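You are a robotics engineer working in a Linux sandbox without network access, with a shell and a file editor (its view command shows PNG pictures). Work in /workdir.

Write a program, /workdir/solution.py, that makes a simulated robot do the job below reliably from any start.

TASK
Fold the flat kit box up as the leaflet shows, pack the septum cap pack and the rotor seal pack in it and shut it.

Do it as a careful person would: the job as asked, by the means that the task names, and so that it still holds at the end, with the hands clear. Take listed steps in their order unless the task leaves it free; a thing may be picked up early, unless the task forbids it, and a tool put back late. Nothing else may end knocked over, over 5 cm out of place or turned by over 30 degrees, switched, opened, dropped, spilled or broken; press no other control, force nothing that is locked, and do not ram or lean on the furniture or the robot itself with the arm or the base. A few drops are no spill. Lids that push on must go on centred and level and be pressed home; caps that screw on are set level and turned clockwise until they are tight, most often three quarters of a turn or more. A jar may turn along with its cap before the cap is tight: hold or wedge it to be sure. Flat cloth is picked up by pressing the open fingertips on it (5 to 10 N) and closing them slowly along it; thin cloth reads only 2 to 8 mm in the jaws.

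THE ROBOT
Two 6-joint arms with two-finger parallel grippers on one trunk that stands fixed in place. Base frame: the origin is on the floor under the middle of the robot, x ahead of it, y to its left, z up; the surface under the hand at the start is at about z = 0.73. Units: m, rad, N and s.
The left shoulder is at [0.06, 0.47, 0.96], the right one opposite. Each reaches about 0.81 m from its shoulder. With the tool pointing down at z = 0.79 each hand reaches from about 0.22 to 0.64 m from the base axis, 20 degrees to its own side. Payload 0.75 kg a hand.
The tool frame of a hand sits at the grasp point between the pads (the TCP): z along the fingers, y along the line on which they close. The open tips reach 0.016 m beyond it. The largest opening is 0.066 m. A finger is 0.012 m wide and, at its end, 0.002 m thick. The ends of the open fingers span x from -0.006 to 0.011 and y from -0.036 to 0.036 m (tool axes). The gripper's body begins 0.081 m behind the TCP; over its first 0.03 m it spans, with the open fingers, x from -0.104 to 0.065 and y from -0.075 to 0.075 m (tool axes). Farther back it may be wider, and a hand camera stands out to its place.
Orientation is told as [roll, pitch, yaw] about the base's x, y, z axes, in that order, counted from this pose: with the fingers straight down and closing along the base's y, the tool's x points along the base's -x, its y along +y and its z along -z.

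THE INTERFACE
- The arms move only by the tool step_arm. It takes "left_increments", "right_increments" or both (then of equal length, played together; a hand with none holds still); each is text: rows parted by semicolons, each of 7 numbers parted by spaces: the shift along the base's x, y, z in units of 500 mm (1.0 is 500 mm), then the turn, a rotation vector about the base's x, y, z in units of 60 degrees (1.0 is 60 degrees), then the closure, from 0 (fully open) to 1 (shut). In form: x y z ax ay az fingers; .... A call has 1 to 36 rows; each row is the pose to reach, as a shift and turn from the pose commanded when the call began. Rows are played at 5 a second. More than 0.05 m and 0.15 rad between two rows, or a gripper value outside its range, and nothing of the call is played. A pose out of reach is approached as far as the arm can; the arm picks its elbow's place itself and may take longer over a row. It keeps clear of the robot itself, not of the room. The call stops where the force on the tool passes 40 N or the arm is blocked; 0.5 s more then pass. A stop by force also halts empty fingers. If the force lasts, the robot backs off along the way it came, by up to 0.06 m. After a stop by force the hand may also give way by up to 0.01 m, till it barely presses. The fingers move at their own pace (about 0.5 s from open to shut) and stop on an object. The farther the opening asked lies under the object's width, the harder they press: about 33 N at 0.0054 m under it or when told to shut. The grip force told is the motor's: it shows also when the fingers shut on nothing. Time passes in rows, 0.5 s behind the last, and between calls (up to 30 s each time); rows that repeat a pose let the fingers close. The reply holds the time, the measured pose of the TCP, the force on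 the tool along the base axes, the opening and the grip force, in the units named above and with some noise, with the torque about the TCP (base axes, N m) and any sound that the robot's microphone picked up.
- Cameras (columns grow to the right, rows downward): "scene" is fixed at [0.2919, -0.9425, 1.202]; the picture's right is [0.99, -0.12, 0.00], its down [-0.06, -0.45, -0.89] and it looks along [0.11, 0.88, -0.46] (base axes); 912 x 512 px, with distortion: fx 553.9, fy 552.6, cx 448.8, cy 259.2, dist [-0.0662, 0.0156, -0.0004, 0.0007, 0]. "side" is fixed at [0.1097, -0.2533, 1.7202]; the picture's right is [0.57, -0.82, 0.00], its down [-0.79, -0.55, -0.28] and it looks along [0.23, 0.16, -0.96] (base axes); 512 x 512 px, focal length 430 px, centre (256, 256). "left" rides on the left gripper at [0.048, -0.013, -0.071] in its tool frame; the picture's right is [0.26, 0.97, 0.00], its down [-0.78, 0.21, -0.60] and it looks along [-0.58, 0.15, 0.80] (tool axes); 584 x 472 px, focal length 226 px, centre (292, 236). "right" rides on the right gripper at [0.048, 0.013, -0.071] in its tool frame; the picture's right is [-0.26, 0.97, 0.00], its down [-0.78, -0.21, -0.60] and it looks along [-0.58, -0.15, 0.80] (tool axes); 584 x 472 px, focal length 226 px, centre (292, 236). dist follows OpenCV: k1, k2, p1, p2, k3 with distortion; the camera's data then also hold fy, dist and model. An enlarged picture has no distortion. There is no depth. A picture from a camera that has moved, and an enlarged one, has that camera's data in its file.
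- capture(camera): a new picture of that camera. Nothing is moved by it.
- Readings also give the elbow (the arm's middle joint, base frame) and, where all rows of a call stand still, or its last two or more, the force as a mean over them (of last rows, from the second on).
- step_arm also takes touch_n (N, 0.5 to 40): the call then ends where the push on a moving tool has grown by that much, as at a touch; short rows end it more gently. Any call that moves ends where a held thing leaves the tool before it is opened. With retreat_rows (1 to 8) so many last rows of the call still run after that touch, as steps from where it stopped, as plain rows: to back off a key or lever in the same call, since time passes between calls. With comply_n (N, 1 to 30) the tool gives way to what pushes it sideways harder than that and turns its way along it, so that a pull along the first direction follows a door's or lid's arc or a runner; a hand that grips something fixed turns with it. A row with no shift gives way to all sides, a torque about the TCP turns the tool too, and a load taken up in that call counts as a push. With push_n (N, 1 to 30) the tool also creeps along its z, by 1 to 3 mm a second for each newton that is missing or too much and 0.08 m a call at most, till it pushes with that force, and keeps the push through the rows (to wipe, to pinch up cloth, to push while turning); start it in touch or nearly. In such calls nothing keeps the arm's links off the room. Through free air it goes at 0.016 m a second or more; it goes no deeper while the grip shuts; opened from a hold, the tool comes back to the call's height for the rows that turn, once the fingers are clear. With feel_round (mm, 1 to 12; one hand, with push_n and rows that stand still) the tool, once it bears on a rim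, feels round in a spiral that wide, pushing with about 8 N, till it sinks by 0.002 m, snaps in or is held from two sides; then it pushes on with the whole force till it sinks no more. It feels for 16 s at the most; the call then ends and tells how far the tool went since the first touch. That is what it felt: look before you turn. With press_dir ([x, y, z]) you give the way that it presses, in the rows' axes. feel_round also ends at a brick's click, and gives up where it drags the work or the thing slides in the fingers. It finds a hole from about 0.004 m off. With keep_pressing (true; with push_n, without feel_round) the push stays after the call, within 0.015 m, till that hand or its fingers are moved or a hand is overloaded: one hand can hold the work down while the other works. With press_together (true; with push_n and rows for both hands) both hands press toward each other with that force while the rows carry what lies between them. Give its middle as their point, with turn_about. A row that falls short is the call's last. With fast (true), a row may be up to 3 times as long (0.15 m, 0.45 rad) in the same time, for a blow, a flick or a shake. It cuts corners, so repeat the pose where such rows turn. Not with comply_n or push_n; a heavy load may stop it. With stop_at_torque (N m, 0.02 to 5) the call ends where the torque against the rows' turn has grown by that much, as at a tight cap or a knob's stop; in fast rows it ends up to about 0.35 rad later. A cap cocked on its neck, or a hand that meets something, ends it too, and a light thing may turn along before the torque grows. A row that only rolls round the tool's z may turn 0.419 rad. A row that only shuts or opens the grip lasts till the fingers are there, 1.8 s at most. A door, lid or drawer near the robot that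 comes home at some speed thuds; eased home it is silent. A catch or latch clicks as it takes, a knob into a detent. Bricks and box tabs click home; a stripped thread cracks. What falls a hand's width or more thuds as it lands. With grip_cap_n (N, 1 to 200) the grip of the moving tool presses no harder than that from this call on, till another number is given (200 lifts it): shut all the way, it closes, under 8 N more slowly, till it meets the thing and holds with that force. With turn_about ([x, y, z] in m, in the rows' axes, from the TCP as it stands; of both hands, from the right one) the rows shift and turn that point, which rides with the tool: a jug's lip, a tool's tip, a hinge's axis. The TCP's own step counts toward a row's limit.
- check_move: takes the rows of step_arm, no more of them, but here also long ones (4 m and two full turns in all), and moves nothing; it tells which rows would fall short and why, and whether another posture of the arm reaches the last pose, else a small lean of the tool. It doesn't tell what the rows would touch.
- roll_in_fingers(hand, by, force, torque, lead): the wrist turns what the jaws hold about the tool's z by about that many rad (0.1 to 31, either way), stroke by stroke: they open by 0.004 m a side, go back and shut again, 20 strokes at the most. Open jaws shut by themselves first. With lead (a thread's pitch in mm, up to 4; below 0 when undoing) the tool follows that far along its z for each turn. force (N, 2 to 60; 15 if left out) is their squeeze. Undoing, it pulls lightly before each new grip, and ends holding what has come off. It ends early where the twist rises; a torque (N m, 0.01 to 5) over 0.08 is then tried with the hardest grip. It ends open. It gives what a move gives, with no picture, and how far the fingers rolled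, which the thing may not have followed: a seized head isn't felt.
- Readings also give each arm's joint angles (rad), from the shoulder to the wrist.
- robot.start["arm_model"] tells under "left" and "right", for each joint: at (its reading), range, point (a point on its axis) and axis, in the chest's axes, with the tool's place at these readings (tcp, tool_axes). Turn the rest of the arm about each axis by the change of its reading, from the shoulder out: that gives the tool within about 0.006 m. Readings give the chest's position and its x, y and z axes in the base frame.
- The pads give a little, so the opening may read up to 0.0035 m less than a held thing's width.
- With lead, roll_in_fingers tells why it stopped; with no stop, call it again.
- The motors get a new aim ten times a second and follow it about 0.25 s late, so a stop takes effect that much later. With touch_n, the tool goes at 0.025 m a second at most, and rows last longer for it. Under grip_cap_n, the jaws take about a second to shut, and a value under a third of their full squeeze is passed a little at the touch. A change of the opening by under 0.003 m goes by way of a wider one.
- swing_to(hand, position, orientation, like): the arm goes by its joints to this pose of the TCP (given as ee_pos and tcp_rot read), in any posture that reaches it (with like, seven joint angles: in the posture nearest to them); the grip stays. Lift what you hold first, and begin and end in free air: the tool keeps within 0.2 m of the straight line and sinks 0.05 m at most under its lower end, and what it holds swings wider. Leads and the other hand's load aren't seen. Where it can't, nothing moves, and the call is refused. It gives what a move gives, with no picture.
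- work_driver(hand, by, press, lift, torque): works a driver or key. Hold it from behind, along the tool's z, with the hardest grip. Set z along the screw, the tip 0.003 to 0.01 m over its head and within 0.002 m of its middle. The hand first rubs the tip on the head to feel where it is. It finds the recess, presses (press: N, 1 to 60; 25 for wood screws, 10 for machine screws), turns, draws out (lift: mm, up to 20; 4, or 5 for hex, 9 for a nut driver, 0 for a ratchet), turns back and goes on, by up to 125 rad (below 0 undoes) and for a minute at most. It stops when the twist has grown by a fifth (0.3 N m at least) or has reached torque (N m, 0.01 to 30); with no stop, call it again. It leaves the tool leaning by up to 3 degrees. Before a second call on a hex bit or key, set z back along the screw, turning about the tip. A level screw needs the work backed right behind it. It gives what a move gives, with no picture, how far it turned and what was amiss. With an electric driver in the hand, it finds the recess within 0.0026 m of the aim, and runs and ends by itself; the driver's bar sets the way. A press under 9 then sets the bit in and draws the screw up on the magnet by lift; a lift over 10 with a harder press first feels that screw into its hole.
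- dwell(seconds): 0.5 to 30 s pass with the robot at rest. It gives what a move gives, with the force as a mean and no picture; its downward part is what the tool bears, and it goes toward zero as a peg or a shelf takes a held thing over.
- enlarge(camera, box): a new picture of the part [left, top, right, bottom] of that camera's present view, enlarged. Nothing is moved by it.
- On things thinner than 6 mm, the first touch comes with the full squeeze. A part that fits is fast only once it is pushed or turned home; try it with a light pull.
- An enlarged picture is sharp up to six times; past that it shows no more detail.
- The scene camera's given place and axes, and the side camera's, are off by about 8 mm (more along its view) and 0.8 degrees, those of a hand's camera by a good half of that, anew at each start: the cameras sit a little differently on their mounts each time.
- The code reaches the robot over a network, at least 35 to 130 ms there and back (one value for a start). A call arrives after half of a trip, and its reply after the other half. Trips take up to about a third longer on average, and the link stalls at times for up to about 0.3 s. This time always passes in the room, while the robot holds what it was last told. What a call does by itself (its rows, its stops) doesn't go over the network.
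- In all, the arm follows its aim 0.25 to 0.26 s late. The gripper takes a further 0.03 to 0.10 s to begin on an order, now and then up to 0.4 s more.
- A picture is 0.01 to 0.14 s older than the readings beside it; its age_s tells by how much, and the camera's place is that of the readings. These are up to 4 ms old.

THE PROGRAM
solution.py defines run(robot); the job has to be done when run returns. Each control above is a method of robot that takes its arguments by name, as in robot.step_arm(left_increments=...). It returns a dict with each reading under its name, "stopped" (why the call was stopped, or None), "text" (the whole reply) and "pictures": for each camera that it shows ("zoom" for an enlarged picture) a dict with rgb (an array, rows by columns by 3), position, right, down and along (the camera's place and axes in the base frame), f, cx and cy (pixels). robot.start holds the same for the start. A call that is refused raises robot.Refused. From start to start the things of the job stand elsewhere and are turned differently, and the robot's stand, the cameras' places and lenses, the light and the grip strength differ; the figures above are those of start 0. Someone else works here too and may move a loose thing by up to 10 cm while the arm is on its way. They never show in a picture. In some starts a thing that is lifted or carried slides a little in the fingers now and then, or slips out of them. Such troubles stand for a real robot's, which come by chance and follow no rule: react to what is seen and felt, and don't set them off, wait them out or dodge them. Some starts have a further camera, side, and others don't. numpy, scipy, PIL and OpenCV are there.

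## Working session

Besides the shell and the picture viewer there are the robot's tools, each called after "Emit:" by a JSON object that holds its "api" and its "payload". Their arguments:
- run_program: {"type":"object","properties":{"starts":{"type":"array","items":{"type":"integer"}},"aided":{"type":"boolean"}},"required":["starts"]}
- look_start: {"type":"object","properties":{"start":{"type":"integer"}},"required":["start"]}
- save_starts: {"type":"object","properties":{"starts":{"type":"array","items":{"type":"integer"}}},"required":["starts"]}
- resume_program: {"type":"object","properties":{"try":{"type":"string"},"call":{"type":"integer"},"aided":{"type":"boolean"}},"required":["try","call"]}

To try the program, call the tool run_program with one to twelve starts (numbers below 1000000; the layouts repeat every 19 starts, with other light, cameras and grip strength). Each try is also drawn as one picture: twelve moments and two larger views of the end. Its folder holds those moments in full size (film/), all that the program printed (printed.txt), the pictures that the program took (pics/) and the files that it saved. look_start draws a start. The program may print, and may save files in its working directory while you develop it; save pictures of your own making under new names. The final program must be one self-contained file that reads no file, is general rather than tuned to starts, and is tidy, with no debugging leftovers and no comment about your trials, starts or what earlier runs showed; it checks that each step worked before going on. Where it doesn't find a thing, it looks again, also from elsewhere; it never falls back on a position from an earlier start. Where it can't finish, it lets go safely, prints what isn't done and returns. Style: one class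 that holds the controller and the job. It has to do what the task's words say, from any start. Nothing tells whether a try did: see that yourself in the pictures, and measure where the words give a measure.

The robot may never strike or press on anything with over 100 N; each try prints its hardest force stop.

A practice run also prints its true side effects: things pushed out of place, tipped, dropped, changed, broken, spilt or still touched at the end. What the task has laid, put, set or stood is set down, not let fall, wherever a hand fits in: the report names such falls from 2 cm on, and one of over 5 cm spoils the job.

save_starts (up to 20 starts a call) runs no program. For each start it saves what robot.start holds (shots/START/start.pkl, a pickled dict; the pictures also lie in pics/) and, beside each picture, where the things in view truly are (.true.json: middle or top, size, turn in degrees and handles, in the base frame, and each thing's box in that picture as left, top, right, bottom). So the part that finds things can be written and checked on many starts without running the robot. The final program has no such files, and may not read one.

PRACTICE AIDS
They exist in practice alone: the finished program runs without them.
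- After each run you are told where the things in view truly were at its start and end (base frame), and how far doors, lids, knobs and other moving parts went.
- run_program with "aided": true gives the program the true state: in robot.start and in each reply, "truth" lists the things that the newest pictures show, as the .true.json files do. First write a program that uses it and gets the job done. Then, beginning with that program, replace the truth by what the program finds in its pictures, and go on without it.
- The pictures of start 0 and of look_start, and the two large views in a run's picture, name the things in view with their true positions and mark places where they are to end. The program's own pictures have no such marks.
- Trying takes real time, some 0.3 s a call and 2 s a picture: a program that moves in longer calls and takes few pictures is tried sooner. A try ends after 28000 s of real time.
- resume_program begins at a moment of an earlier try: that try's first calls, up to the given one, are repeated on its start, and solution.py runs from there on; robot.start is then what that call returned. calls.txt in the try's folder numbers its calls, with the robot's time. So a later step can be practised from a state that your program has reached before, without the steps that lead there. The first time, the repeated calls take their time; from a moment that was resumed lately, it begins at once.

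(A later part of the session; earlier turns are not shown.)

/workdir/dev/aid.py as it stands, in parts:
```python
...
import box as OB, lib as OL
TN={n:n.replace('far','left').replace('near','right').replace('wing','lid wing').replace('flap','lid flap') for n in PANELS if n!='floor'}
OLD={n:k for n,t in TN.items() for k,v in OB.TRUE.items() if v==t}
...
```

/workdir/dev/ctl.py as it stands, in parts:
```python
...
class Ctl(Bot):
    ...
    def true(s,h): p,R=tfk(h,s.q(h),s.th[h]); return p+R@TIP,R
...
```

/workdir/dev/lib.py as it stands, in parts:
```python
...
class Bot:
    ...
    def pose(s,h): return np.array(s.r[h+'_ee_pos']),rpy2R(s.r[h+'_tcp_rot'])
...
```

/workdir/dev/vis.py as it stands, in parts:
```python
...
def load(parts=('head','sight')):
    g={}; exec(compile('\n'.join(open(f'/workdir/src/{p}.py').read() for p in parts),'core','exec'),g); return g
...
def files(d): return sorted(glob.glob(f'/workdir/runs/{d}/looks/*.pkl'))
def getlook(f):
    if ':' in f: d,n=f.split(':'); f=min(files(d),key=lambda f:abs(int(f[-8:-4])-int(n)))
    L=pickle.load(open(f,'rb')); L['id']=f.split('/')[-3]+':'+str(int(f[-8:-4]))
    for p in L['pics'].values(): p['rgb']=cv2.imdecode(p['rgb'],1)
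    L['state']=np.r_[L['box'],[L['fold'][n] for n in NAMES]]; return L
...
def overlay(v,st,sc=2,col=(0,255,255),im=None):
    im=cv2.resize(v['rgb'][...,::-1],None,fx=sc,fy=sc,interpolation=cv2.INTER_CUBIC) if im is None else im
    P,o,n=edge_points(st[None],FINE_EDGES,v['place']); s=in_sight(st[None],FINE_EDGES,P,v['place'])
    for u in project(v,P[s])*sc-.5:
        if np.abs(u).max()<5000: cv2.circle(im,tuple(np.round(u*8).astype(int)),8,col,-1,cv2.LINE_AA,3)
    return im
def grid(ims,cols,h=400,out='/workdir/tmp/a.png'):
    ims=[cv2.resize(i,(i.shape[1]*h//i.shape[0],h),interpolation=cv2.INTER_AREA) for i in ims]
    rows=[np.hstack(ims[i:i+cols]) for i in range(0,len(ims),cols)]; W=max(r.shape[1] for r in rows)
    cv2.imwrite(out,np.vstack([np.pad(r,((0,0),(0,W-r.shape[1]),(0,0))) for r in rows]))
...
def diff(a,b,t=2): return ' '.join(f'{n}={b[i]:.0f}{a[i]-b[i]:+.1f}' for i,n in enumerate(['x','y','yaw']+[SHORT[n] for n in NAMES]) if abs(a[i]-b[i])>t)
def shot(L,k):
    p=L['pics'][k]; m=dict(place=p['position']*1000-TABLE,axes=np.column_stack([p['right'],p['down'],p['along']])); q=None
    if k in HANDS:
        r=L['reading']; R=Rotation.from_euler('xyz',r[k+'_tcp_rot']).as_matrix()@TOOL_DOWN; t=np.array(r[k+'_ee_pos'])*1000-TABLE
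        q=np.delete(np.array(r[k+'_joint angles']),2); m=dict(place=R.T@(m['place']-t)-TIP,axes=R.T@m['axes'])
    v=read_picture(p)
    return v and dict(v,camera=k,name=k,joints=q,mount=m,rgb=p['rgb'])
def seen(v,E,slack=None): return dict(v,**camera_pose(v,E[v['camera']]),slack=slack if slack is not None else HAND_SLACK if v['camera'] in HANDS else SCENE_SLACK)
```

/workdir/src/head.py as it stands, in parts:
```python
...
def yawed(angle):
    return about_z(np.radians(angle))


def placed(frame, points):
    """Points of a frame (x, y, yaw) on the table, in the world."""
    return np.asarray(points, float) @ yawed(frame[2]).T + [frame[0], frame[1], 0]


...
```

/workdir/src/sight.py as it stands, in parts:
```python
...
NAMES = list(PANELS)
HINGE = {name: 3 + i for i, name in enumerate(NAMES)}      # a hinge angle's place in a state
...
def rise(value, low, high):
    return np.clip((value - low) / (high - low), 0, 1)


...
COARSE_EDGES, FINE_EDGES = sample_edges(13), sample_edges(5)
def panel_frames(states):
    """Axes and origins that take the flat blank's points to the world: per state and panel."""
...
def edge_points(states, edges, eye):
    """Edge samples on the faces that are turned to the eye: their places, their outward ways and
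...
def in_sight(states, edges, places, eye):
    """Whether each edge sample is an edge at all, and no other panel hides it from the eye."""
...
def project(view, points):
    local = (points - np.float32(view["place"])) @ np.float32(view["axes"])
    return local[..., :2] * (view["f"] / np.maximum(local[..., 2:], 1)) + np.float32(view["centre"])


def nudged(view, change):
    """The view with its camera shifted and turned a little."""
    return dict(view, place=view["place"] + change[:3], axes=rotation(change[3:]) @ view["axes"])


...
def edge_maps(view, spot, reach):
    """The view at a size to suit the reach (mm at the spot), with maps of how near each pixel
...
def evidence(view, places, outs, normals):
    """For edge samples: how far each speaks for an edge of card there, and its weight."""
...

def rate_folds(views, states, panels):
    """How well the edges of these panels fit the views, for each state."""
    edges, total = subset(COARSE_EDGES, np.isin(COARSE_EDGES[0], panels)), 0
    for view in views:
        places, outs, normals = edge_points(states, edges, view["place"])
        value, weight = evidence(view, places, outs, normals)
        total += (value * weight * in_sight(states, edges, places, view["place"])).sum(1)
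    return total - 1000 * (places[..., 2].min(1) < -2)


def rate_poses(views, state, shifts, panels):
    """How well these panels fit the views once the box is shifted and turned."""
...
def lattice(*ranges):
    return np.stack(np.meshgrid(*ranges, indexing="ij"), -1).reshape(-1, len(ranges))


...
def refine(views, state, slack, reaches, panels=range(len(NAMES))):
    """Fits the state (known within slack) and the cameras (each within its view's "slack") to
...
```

```bash
cd /workdir && cat >> src/sight.py <<'E'


def family(names):
    """Numbers of these panels and of all that hang on them."""
    names = list(names)
    for name, (parent, *_) in PANELS.items():
        names += [name] * (parent in names)
    return [i for i, name in enumerate(NAMES) if name in names]


def list_folds():
    """For each part of the box: the hinges that move together, and the angles they can have."""
    front, bend = lattice(np.arange(0, 98, 4), np.arange(0, 186, 4)).T
    top = np.interp(bend, (0, 45, 112, 180), (0, 4, 42, 90))
    folds = {"inner wall": (("front wall", "wall top", "inner wall"), np.c_[front, top, bend - top]),
             "lid": (("back wall", "lid"), lattice(np.arange(0, 96, 4), np.arange(0, 110, 2.5)))}
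    for end in ("far", "near"):
        folds[f"{end} side"] = ((f"{end} side", f"{end} front ear", f"{end} back ear"),
                                lattice(np.arange(0, 115, 2), np.arange(-48, 1, 6))[:, [0, 1, 1]])
    for name in NAMES:
        if name.endswith(("ear", "wing", "flap")):
            folds[name] = ((name,), np.arange(-60 * name.endswith("ear"), 135, 2)[:, None])
    return folds


FOLDS = list_folds()


def refolded(views, state, part, doubt):
    """The state with the part folded as the views show it. A change has to win by the doubt."""
    names, angles = FOLDS[part]
    hinges = [HINGE[name] for name in names]
    states = np.tile(state, (len(angles) + 1, 1))
    states[1:, hinges] = angles
    change = np.abs(states - state).max(1)
    return states[np.argmax(rate_folds(views, states, family(names)) - doubt * rise(change, 0, 12))]


def fit_share(views, state):
    """The share of the edges in sight that are found where the state has them, and their number."""
    total = count = 0
    for view in views:
        places, outs, normals = edge_points(state[None], COARSE_EDGES, view["place"])
        value, weight = evidence(view, places, outs, normals)
        weight = weight * in_sight(state[None], COARSE_EDGES, places, view["place"])
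        total, count = total + (weight * (value > 0.1)).sum(), count + weight.sum()
    return total / (count + 10)


def tracked(views, state, parts, span):
    """The state that the views show, if the box has gone less than the span from the given one
    and these parts may have been folded anew; and how well it fits."""
    spot = placed(state, [0, -30, 0])
    coarse, fine = ([edge_maps(view, spot, reach) for view in views] for reach in (4, 1.6))
    moved = family(name for part in parts for name in FOLDS[part][0])
    still = [i for i in range(len(NAMES)) if i not in moved]
    steps = np.arange(-span, span + 1, 6)
    shifts = lattice(steps, steps, np.arange(-span / 4, span / 4 + 1, 3))
    state = state + np.r_[shifts[np.argmax(rate_poses(coarse, state, shifts, still))], 0 * state[3:]]
    slack = np.r_[6, 6, 3, np.full(len(NAMES), 1.0)]
    state, changes, _ = refine(views, state, slack, (6, 4, 2.5), still)
    fine = [nudged(view, change) for view, change in zip(fine, changes)]
    for part in parts:
        state = refolded(fine, state, part, 1)
    slack[3:] = 1.5
    slack[3:][moved] = 4
    state, changes, covariance = refine(views, state, slack, (3, 2.5, 2))
    return state, fit_share(fine, state), np.sqrt(np.diag(covariance))[:18]
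E
cat > dev/v8.py <<'E'
from vis import *
def parts_of(tag):
    for k in FOLDS:
        if tag.startswith(k): return [k]
    return ['inner wall'] if tag=='front' else ['lid'] if tag.startswith(('raise','shut')) else []
def gauge(st,pose,true):
    st=st.copy(); st[:2]=placed(true,yawed(-pose[2])@np.r_[st[:2]-pose[:2],0])[:2]; st[2]+=true[2]-pose[2]; return st
if __name__=='__main__':
  R=[]
  for d in sorted(sum([glob.glob(f'/workdir/runs/{a}*') for a in sys.argv[2:]],[])):
    d=d.split('/')[-1]; pose,true,E=pickle.load(open(f'/workdir/tmp/cal_{d}.pkl','rb')); st=np.r_[pose,[0]*15]; T=[]; pt=true; bad=[]
    for f in files(d):
        L=getlook(f)
        if L['tag']=='calib': continue
        t=time.time(); V=[seen(v,E) for v in(shot(L,k) for k in L['pics'] if k not in L['holding']) if v]
        if np.abs(L['box']-pt).max()>15: st[:3]=gauge(L['box'],true,pose)+[8,-8,2]
        pt=L['box']; st,q,sd=tracked(V,st,parts_of(L['tag']),24); T.append(time.time()-t); g=gauge(st,pose,true); e=g-L['state']
        R.append((L['id'],L['tag'],g,L['state'],q,sd,list(L['holding'])))
        if np.abs(e[:2]).max()>3 or abs(e[2])>1.5 or np.abs(e[3:]).max()>6:
            print(L['id'],L['tag'][:14],f'q{q:.2f}',diff(g,L['state'],3)); st=gauge(L['state'],true,pose)
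    print(d,len(T),f'{np.mean(T):.2f}s',flush=True)
  pickle.dump(R,open(f'/workdir/tmp/trk{sys.argv[1]}.pkl','wb'))
E
cat > dev/v9.py <<'E'
from vis import *
R=sum([pickle.load(open(f'/workdir/tmp/trk{i}.pkl','rb')) for i in(1,2)],[])
from v8 import parts_of
by={}
for r in R: by.setdefault(r[1][:14],[]).append(r)
for k,rs in by.items():
    e=np.array([r[2]-r[3] for r in rs]); p=parts_of(rs[0][1]); h=[HINGE[n] for n in FOLDS[p[0]][0]] if p else []; q=[r[4] for r in rs]
    print(f'{k:15}{len(rs):3} q {min(q):.2f} {np.median(q):.2f} med',np.median(e[:,[0,1,2]+h],0),'p90',np.percentile(np.abs(e[:,[0,1,2]+h]),90,axis=0),'max',np.abs(e[:,[0,1,2]+h]).max(0))
E
export OMP_NUM_THREADS=1 OPENBLAS_NUM_THREADS=1 OPENCV_FOR_THREADS_NUM=1; time (python dev/v8.py 1 060 > tmp/o1 2>&1 & python dev/v8.py 2 059 > tmp/o2 2>&1; wait); cat tmp/o1 tmp/o2 | cut -c1-200; python dev/v9.py
```

```text
060_start1:268 front q0.60 front=44+42.7 top=5+87.4 in=28+66.7
060_start1:310 far wing up q0.75 top=89+6.6
060_start1:371 near wing up q0.74 top=89+6.5
060_start1:395 near wing up q0.56 top=89+3.0 nw=93+14.7
060_start1:406 raise the back q0.67 back=9-9.2
060_start1 37 0.88s
060_start10:292 front q0.60 f=0-4.8 top=2+3.7 in=39-6.3
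060_start10:302 front q0.60 front=44+34.9 top=1+5.5 in=32+11.5
060_start10:417 near wing up q0.69 ffe=90+3.6 nfe=90+6.1
060_start10:442 near wing up q0.65 nw=94+15.4
060_start10:453 raise the back q0.65 back=10-9.8
060_start10:468 raise the back q0.64 back=-0+5.0 lid=31-6.1 flap=75+3.7
060_start10:520 raise the back q0.65 lid=31-3.1 flap=75+6.0
060_start10 40 1.02s
060_start14:288 front q0.66 f=0-4.3 front=1+5.4 in=32-11.2
060_start14:389 flap up q0.66 top=89+3.1 flap=70-9.9 nfe=90+4.4
060_start14:447 raise the back q0.51 back=36+7.3 lid=26-10.6
060_start14:488 shut the lid q0.63 back=63-14.0 flap=78-8.1
060_start14 38 0.91s
060_start18:327 front q0.71 f=0-6.3 nfe=90+4.5
060_start18:459 raise the back q0.60 back=8-8.7 fbe=86+3.0 nfe=91+3.5 nw=90+5.9
060_start18:469 raise the back q0.64 back=37+5.1 lid=26-7.1 fbe=90-3.9
060_start18:510 shut the lid q0.75 back=87+4.8 lid=93-5.2 flap=87-25.5
060_start18 39 0.86s
060_start3:346 far wing up q0.70 top=88+6.7 fbe=92+3.1 nfe=90+3.7
060_start3:431 near wing up q0.58 top=88+4.8 fbe=92+3.0 nw=94-8.3
060_start3:442 raise the back q0.37 y=41+3.1 back=7+78.8 lid=24+68.9 nw=90+5.3
060_start3:452 raise the back q0.58 y=49+3.7 back=34+5.2 lid=26-7.9
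060_start3 41 0.80s
060_start6:323 front q0.63 front=1+15.2 top=5-3.4 in=37-25.7 fbe=93+3.4
060_start6:399 flap up q0.64 top=89+7.0 ffe=90+3.1 nbe=90+3.1
060_start6:475 raise the back q0.56 top=88+4.8 back=6-4.9 fbe=93+3.6 nw=90+7.1
060_start6:485 raise the back q0.37 y=49-8.4 back=39+3.7 lid=27+67.6
060_start6:523 shut the lid q0.72 flap=87-17.4 ns=89+3.3
060_start6 40 0.82s
059_start0:293 front q0.74 top=83+6.1 in=96-3.3 nfe=90+5.1
059_start0:401 near wing up q0.59 top=83+6.1 fbe=91+3.2 nw=93-6.6
059_start0:412 raise the back q0.58 back=6-6.4
059_start0:422 raise the back q0.36 y=37-10.8 back=37+19.4 lid=27-26.1
059_start0:433 pack the septu q0.53 y=37+3.0
059_start0:443 pack the rotor q0.53 y=37+3.6
059_start0:461 shut the lid q0.62 back=58-6.1
059_start0 36 0.80s
059_start12:297 front q0.59 f=0-3.2 nfe=82+10.1
059_start12 26 0.85s
059_start13:347 far wing up q0.68 f=0-4.7 top=88+7.2 ffe=90+3.6 fbe=92+3.5 nfe=90+3.6
059_start13:395 flap up q0.64 top=88+6.5
059_start13:469 raise the back q0.46 top=88+4.3 back=9+82.1 lid=23+64.9 nw=90-3.6
059_start13:484 raise the back q0.53 back=-0+14.1 lid=31-18.0
059_start13:509 raise the back q0.38 y=38-19.9 lid=36+60.4
059_start13:520 pack the septu q0.53 y=39+4.9
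059_start13:530 pack the rotor q0.53 y=39+5.0
059_start13:548 shut the lid q0.61 back=57-7.0
059_start13 42 0.93s
059_start16:256 front q0.73 top=-0+3.2 in=13-6.0 fbe=91+3.2
059_start16 24 0.89s
059_start8:350 front q0.68 top=27+6.5 in=70-4.8 fbe=90+3.0 nbe=84+3.9
059_start8:375 front q0.65 top=18-13.1 in=28+12.8
059_start8 26 0.87s
survey          11 q 0.83 0.90 med [-0. -0.  0.] p90 [0.2 0.2 0. ] max [0.3 0.6 0. ]
move the septu  10 q 0.82 0.89 med [0.1 0.  0. ] p90 [0.3 0.3 0.1] max [0.4 0.3 0.1]
move the rotor  11 q 0.83 0.90 med [-0.1  0.1 -0. ] p90 [0.3 0.3 0.1] max [0.4 0.5 0.1]
far side up     59 q 0.71 0.87 med [ 0.2 -0.2 -0.  -0.3  0.3 -0. ] p90 [0.6 0.6 0.1 1.3 1.  0.8] max [0.9 1.2 0.1 1.6 1.1 1.3]
near side up    49 q 0.69 0.81 med [-0.1 -0.3 -0.  -0.2  0.2 -0.1] p90 [0.6 0.9 0.1 0.9 1.2 1.1] max [0.9 1.6 0.2 1.3 2.2 2.2]
far back ear i  22 q 0.67 0.77 med [ 0.1 -0.4  0.   0.6] p90 [0.8 0.9 0.1 4.6] max [1.  1.2 0.1 5.6]
near back ear   15 q 0.68 0.78 med [ 0.2 -0.3  0.   2.6] p90 [0.8 0.7 0.1 4. ] max [0.9 1.7 0.1 4.2]
far front ear   12 q 0.63 0.68 med [ 0.3 -0.2 -0.   0. ] p90 [0.8 0.5 0.1 1.3] max [0.9 0.9 0.1 1.7]
near front ear  13 q 0.63 0.67 med [ 0.2 -0.3 -0.  -1. ] p90 [0.8 0.6 0.1 1.6] max [0.8 0.9 0.1 1.9]
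front           58 q 0.56 0.66 med [ 0.3 -0.2 -0.  -0.2  0.9 -0.3] p90 [0.7 1.  0.2 1.4 3.7 6.1] max [ 1.   2.6  0.3 42.7 87.4 66.7]
far wing up     27 q 0.62 0.71 med [ 0.2 -0.9 -0.   1.1] p90 [1.  1.9 0.3 1.7] max [1.7 2.3 0.4 2.3]
flap up         20 q 0.61 0.67 med [ 0.1 -0.9 -0.1 -0.7] p90 [1.3 1.7 0.2 2.6] max [2.1 2.4 0.4 9.9]
near wing up    29 q 0.53 0.67 med [ 0.3  1.  -0.1 -1.7] p90 [1.2 1.7 0.2 6.9] max [ 1.6  1.9  0.3 15.4]
raise the back  28 q 0.36 0.64 med [0.3 1.3 0.  0.  0.2] p90 [ 2.2  5.1  0.5 15.7 61.7] max [ 2.6 19.9  2.3 82.1 68.9]
pack the septu  12 q 0.53 0.62 med [0.2 2.  0.1] p90 [0.5 3.  0.1] max [0.9 4.9 0.2]
pack the rotor   5 q 0.53 0.57 med [0.2 2.4 0.1] p90 [0.8 4.5 0.2] max [1.  5.  0.3]
shut the lid     8 q 0.61 0.61 med [ 0.5  1.2  0.  -0.8  1.5] p90 [0.9 2.5 0.2 9.1 2.8] max [ 0.9  2.5  0.2 14.   5.2]
real	3m31.640s
user	5m28.482s
sys	0m2.718s
```

```bash
cd /workdir && cat > dev/v10.py <<'E'
from vis import *
from v8 import gauge
R={r[0]:r for r in sum([pickle.load(open(f'/workdir/tmp/trk{i}.pkl','rb')) for i in(1,2)],[])}
ims=[]
for a in sys.argv[1:]:
    pose,true,E=pickle.load(open(f"/workdir/tmp/cal_{a.split(':')[0]}.pkl",'rb')); L=getlook(a); r=R[L['id']]; print(a,diff(r[2],r[3]))
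    for k in L['pics']:
        v=shot(L,k)
        if not v: ims.append(L['pics'][k]['rgb'][...,::-1]); continue
        v=seen(v,E); im=overlay(v,gauge(r[3],true,pose),col=(255,255,0)); ims.append(overlay(v,gauge(r[2],true,pose),col=(255,0,255),im=im))
grid(ims,3,440)
E
python dev/v10.py 060_start1:268 060_start6:323 060_start18:459 060_start14:447
```

```text
060_start1:268 front=44+42.7 top=5+87.4 in=28+66.7
060_start6:323 front=1+15.2 top=5-3.4 in=37-25.7 fbe=93+3.4
060_start18:459 f=0-2.5 back=8-8.7 ffe=91+2.0 fbe=86+3.0 nfe=91+3.5 nbe=90+2.0 nw=90+5.9
060_start14:447 top=89+2.3 back=36+7.3 lid=26-10.6 fbe=90-2.1 fw=96+2.2
```

View /workdir/tmp/a.png

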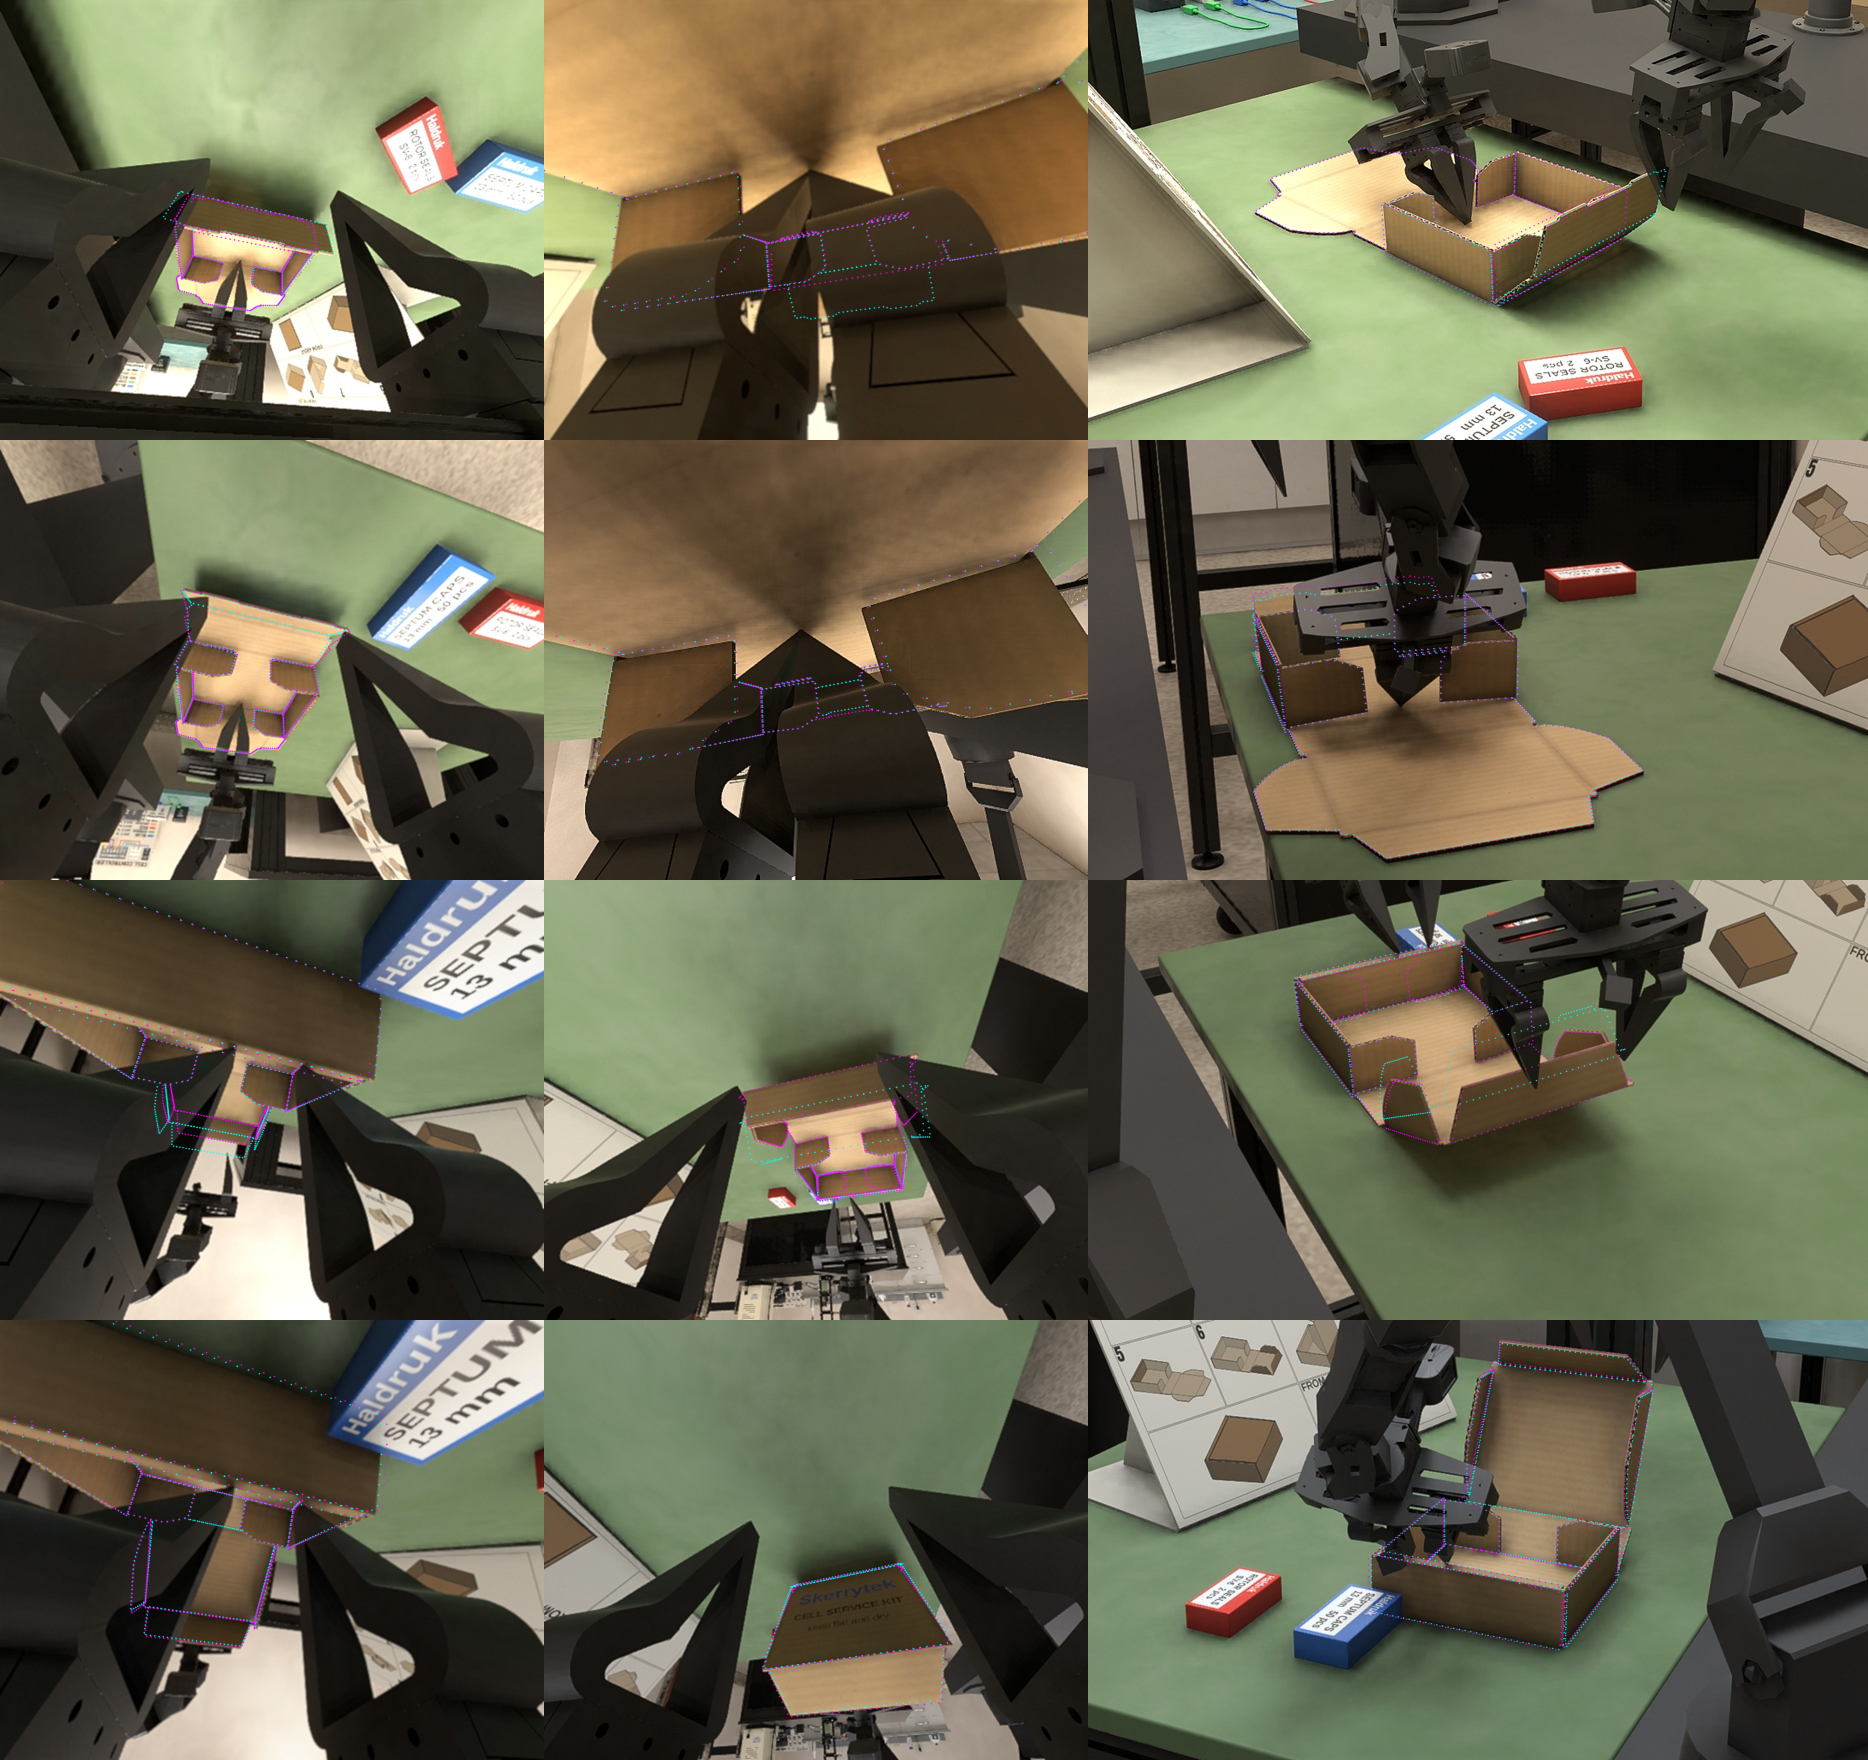

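```bash
cd /workdir && python - <<'E'
s=open('src/sight.py').read()
s=s.replace('''def rate_folds(views, states, panels):''','''def cover(view, states, panels):
    """How much more card than table the panels cover beside the other ones, for each state."""
    def outlines(panels):
        return [np.rint(16 * (np.clip(project(view, np.float32(PANELS[NAMES[i]][3]) @ axes[:, i, :, :2].transpose(0, 2, 1)
                                              + origins[:, i, None]), -1e4, 1e4) / 3 - 0.5)).astype(np.int32)
                for i in panels]

    axes, origins = panel_frames(states)
    gain = cv2.resize(view["kinds"] @ np.float32([-1, 1, 0]), None, fx=1 / 3, fy=1 / 3, interpolation=cv2.INTER_AREA)
    for outline in outlines(set(range(len(NAMES))) - set(panels)):
        cv2.fillPoly(gain, outline[:1], 0, shift=4)
    sums = []
    for shapes in zip(*outlines(panels)):
        mask = np.zeros(gain.shape, np.uint8)
        for shape in shapes:
            cv2.fillPoly(mask, [shape], 1, shift=4)
        sums.append(gain[mask.view(bool)].sum())
    return np.array(sums)


def rate_folds(views, states, panels):''')
s=s.replace('''        total += (value * weight * in_sight(states, edges, places, view["place"])).sum(1)
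    return total - 1000''','''        weight *= in_sight(states, edges, places, view["place"]) * np.where(edges[3], 0.6, 1)
        total += (value * weight).sum(1) + 0.05 * cover(view, states, panels)
    return total - 1000''')
s=s.replace('''    return states[np.argmax(rate_folds(views, states, family(names)) - doubt * rise(change, 0, 12))]''','''    rates = rate_folds(views, states, family(names)) - doubt * rise(change, 0, 12)
    return states[np.argmax(rates)]''')
s=s.replace('''    slack[3:] = 1.5
''','''    slack[3:] = 1.5
    slack[3] = 1e-3
''').replace('''    slack = np.r_[6, 6, 3, np.full(len(NAMES), 1.0)]''','''    slack = np.r_[6, 6, 3, 1e-3, np.full(len(NAMES) - 1, 1.0)]
    locked = [HINGE[n] for n in NAMES if "front" in n or "side" in n or n in ("wall top", "inner wall")] if "inner wall" not in parts and state[HINGE["wall top"]] > 75 else []
    state[locked], slack[locked] = 89.7, 1e-3''').replace('''    slack[3:][moved] = 4
''','''    slack[3:][moved] = 2
    slack[[HINGE[name] for part in parts for name in FOLDS[part][0]]] = 5
    slack[locked] = 1e-3
''')
open('src/sight.py','w').write(s)
s=open('dev/v8.py').read()
s=s.replace("        t=time.time(); V=","        if os.environ.get('ONLY') and not L['tag'].startswith(tuple(os.environ['ONLY'].split(','))): st=gauge(L['state'],true,pose); pt=L['box']; continue\n        t=time.time(); V=")
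open('dev/v8.py','w').write(s)
E
export ONLY=front,raise,pack,shut,near\ wing OMP_NUM_THREADS=1 OPENBLAS_NUM_THREADS=1 OPENCV_FOR_THREADS_NUM=1; time (python dev/v8.py 1 060 > tmp/o1 2>&1 & python dev/v8.py 2 059 > tmp/o2 2>&1; wait); cat tmp/o1 tmp/o2 | cut -c1-200; python dev/v9.py
```

```text
060_start1:406 raise the back q0.63 back=9-9.1
060_start1 14 1.31s
060_start10:266 front q0.70 in=7-6.6
060_start10:453 raise the back q0.63 back=10-7.5 nw=90+4.2
060_start10 16 1.02s
060_start14:288 front q0.66 front=1+3.6 in=32-9.7
060_start14:298 front q0.64 front=44+3.4 in=29-7.1
060_start14:437 raise the back q0.63 back=8-6.0 nw=89+4.8
060_start14:447 raise the back q0.54 back=36+7.1 lid=26-10.3
060_start14:488 shut the lid q0.60 back=63-11.6 lid=32-4.0 flap=78-8.6
060_start14 13 0.88s
060_start18:459 raise the back q0.61 back=8-8.8 nw=90+6.6
060_start18:469 raise the back q0.45 back=37+6.2 lid=26-7.9 fbe=90-3.8
060_start18:510 shut the lid q0.75 back=87+4.5 lid=93-4.9 flap=87-21.8
060_start18 13 0.77s
060_start3:431 near wing up q0.60 nw=94-8.6
060_start3:452 raise the back q0.57 back=34+9.0 lid=26-13.0 nw=90+4.1
060_start3 18 0.84s
060_start6:323 front q0.63 front=1+10.5 in=37-17.9
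060_start6:475 raise the back q0.55 back=6-5.3 nw=90+7.0
060_start6:485 raise the back q0.17 y=49-7.5 back=39+16.5 lid=27-22.9
060_start6:523 shut the lid q0.68 back=87+4.5 lid=93-4.9 flap=87-18.2
060_start6 13 0.86s
059_start0:293 front q0.72 top=83+8.0 in=96-5.6 nfe=90+3.0
059_start0:364 near wing up q0.68 top=83+6.6 in=96-6.3
059_start0:375 near wing up q0.68 top=83+6.6 in=96-6.3
059_start0:388 near wing up q0.68 top=83+6.6 in=96-6.3
059_start0:401 near wing up q0.64 top=83+6.6 in=96-6.3 nw=93-5.9
059_start0:412 raise the back q0.60 top=83+6.8 in=96-6.5 back=6-4.9
059_start0:422 raise the back q0.35 y=37-10.8 top=83+6.8 in=96-6.5 back=37+19.8 lid=27-26.7
059_start0:433 pack the septu q0.52 top=83+6.9 in=96-6.6
059_start0:443 pack the rotor q0.54 y=37+3.4 top=83+6.9 in=96-6.6
059_start0:461 shut the lid q0.63 top=83+6.9 in=96-6.6 back=58-6.1
059_start0:479 shut the lid q0.61 top=83+6.9 in=96-6.6
059_start0 14 1.07s
059_start12:297 front q0.59 nfe=82+10.3
059_start12 8 1.08s
059_start13:509 raise the back q0.35 y=38-21.7 back=33+33.7 lid=36-35.5
059_start13:530 pack the rotor q0.55 y=39+3.6
059_start13:548 shut the lid q0.62 back=57-7.4
059_start13 16 0.95s
059_start16 7 0.91s
059_start8:350 front q0.68 top=27+6.1 in=70-4.5 nbe=84+3.9
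059_start8:375 front q0.65 top=18-13.2 in=28+12.8
059_start8 8 1.03s
front           58 q 0.56 0.66 med [ 0.3 -0.2 -0.  -0.2  0.8 -0.3] p90 [0.7 1.  0.1 1.4 3.6 5.6] max [ 1.   2.6  0.3 10.5 13.2 17.9]
near wing up    29 q 0.56 0.68 med [ 0.2  0.8 -0.  -1.6] p90 [1.1 1.7 0.2 3.1] max [1.2 1.8 0.2 8.6]
raise the back  28 q 0.17 0.63 med [ 0.2  1.1  0.1  0.2 -1.3] p90 [ 1.5  4.2  0.4 11.3 16. ] max [ 2.9 21.7  2.3 33.7 35.5]
pack the septu  12 q 0.52 0.61 med [0.  1.4 0.1] p90 [0.6 2.5 0.1] max [0.7 2.6 0.1]
pack the rotor   5 q 0.54 0.59 med [0.1 1.1 0.1] p90 [0.5 3.5 0.2] max [0.5 3.6 0.3]
shut the lid     8 q 0.57 0.62 med [ 0.4  2.2  0.  -0.8  1.1] p90 [0.7 2.7 0.2 8.6 4.9] max [ 0.9  2.8  0.2 11.6  4.9]
real	1m26.669s
user	2m15.226s
sys	0m1.707s
```

```bash
cd /workdir && cat > dev/v11.py <<'E'
from vis import *
from v8 import gauge
ims=[]
for a in sys.argv[1:]:
    pose,true,E=pickle.load(open(f"/workdir/tmp/cal_{a.split(':')[0]}.pkl",'rb')); L=getlook(a); st=gauge(L['state'],true,pose); print(L['id'],[n for n in('back wall','lid','lid flap') if n in L['T']],L['state'][[HINGE['back wall'],HINGE['lid']]])
    for k in L['pics']:
        v=seen(shot(L,k),E); sc=3 if k in HANDS else 2; im=overlay(v,st,sc,col=(255,255,0)); u=project(v,edge_points(st[None],COARSE_EDGES,v['place'])[0][0])*sc; c=((u.min(0)+u.max(0))/2).astype(int); r=380
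        ims.append(np.pad(im,((r,r),(r,r),(0,0)))[c[1]:c[1]+2*r,c[0]:c[0]+2*r])
grid(ims,3,660)
E
python dev/v11.py 060_start18:481 060_start6:523 059_start13:530
```

```text
060_start18:481 ['back wall', 'lid', 'lid flap'] [37.  26.2]
060_start6:523 ['back wall', 'lid', 'lid flap'] [87.4 92.8]
059_start13:530 ['back wall', 'lid', 'lid flap'] [32.9 36.3]
```

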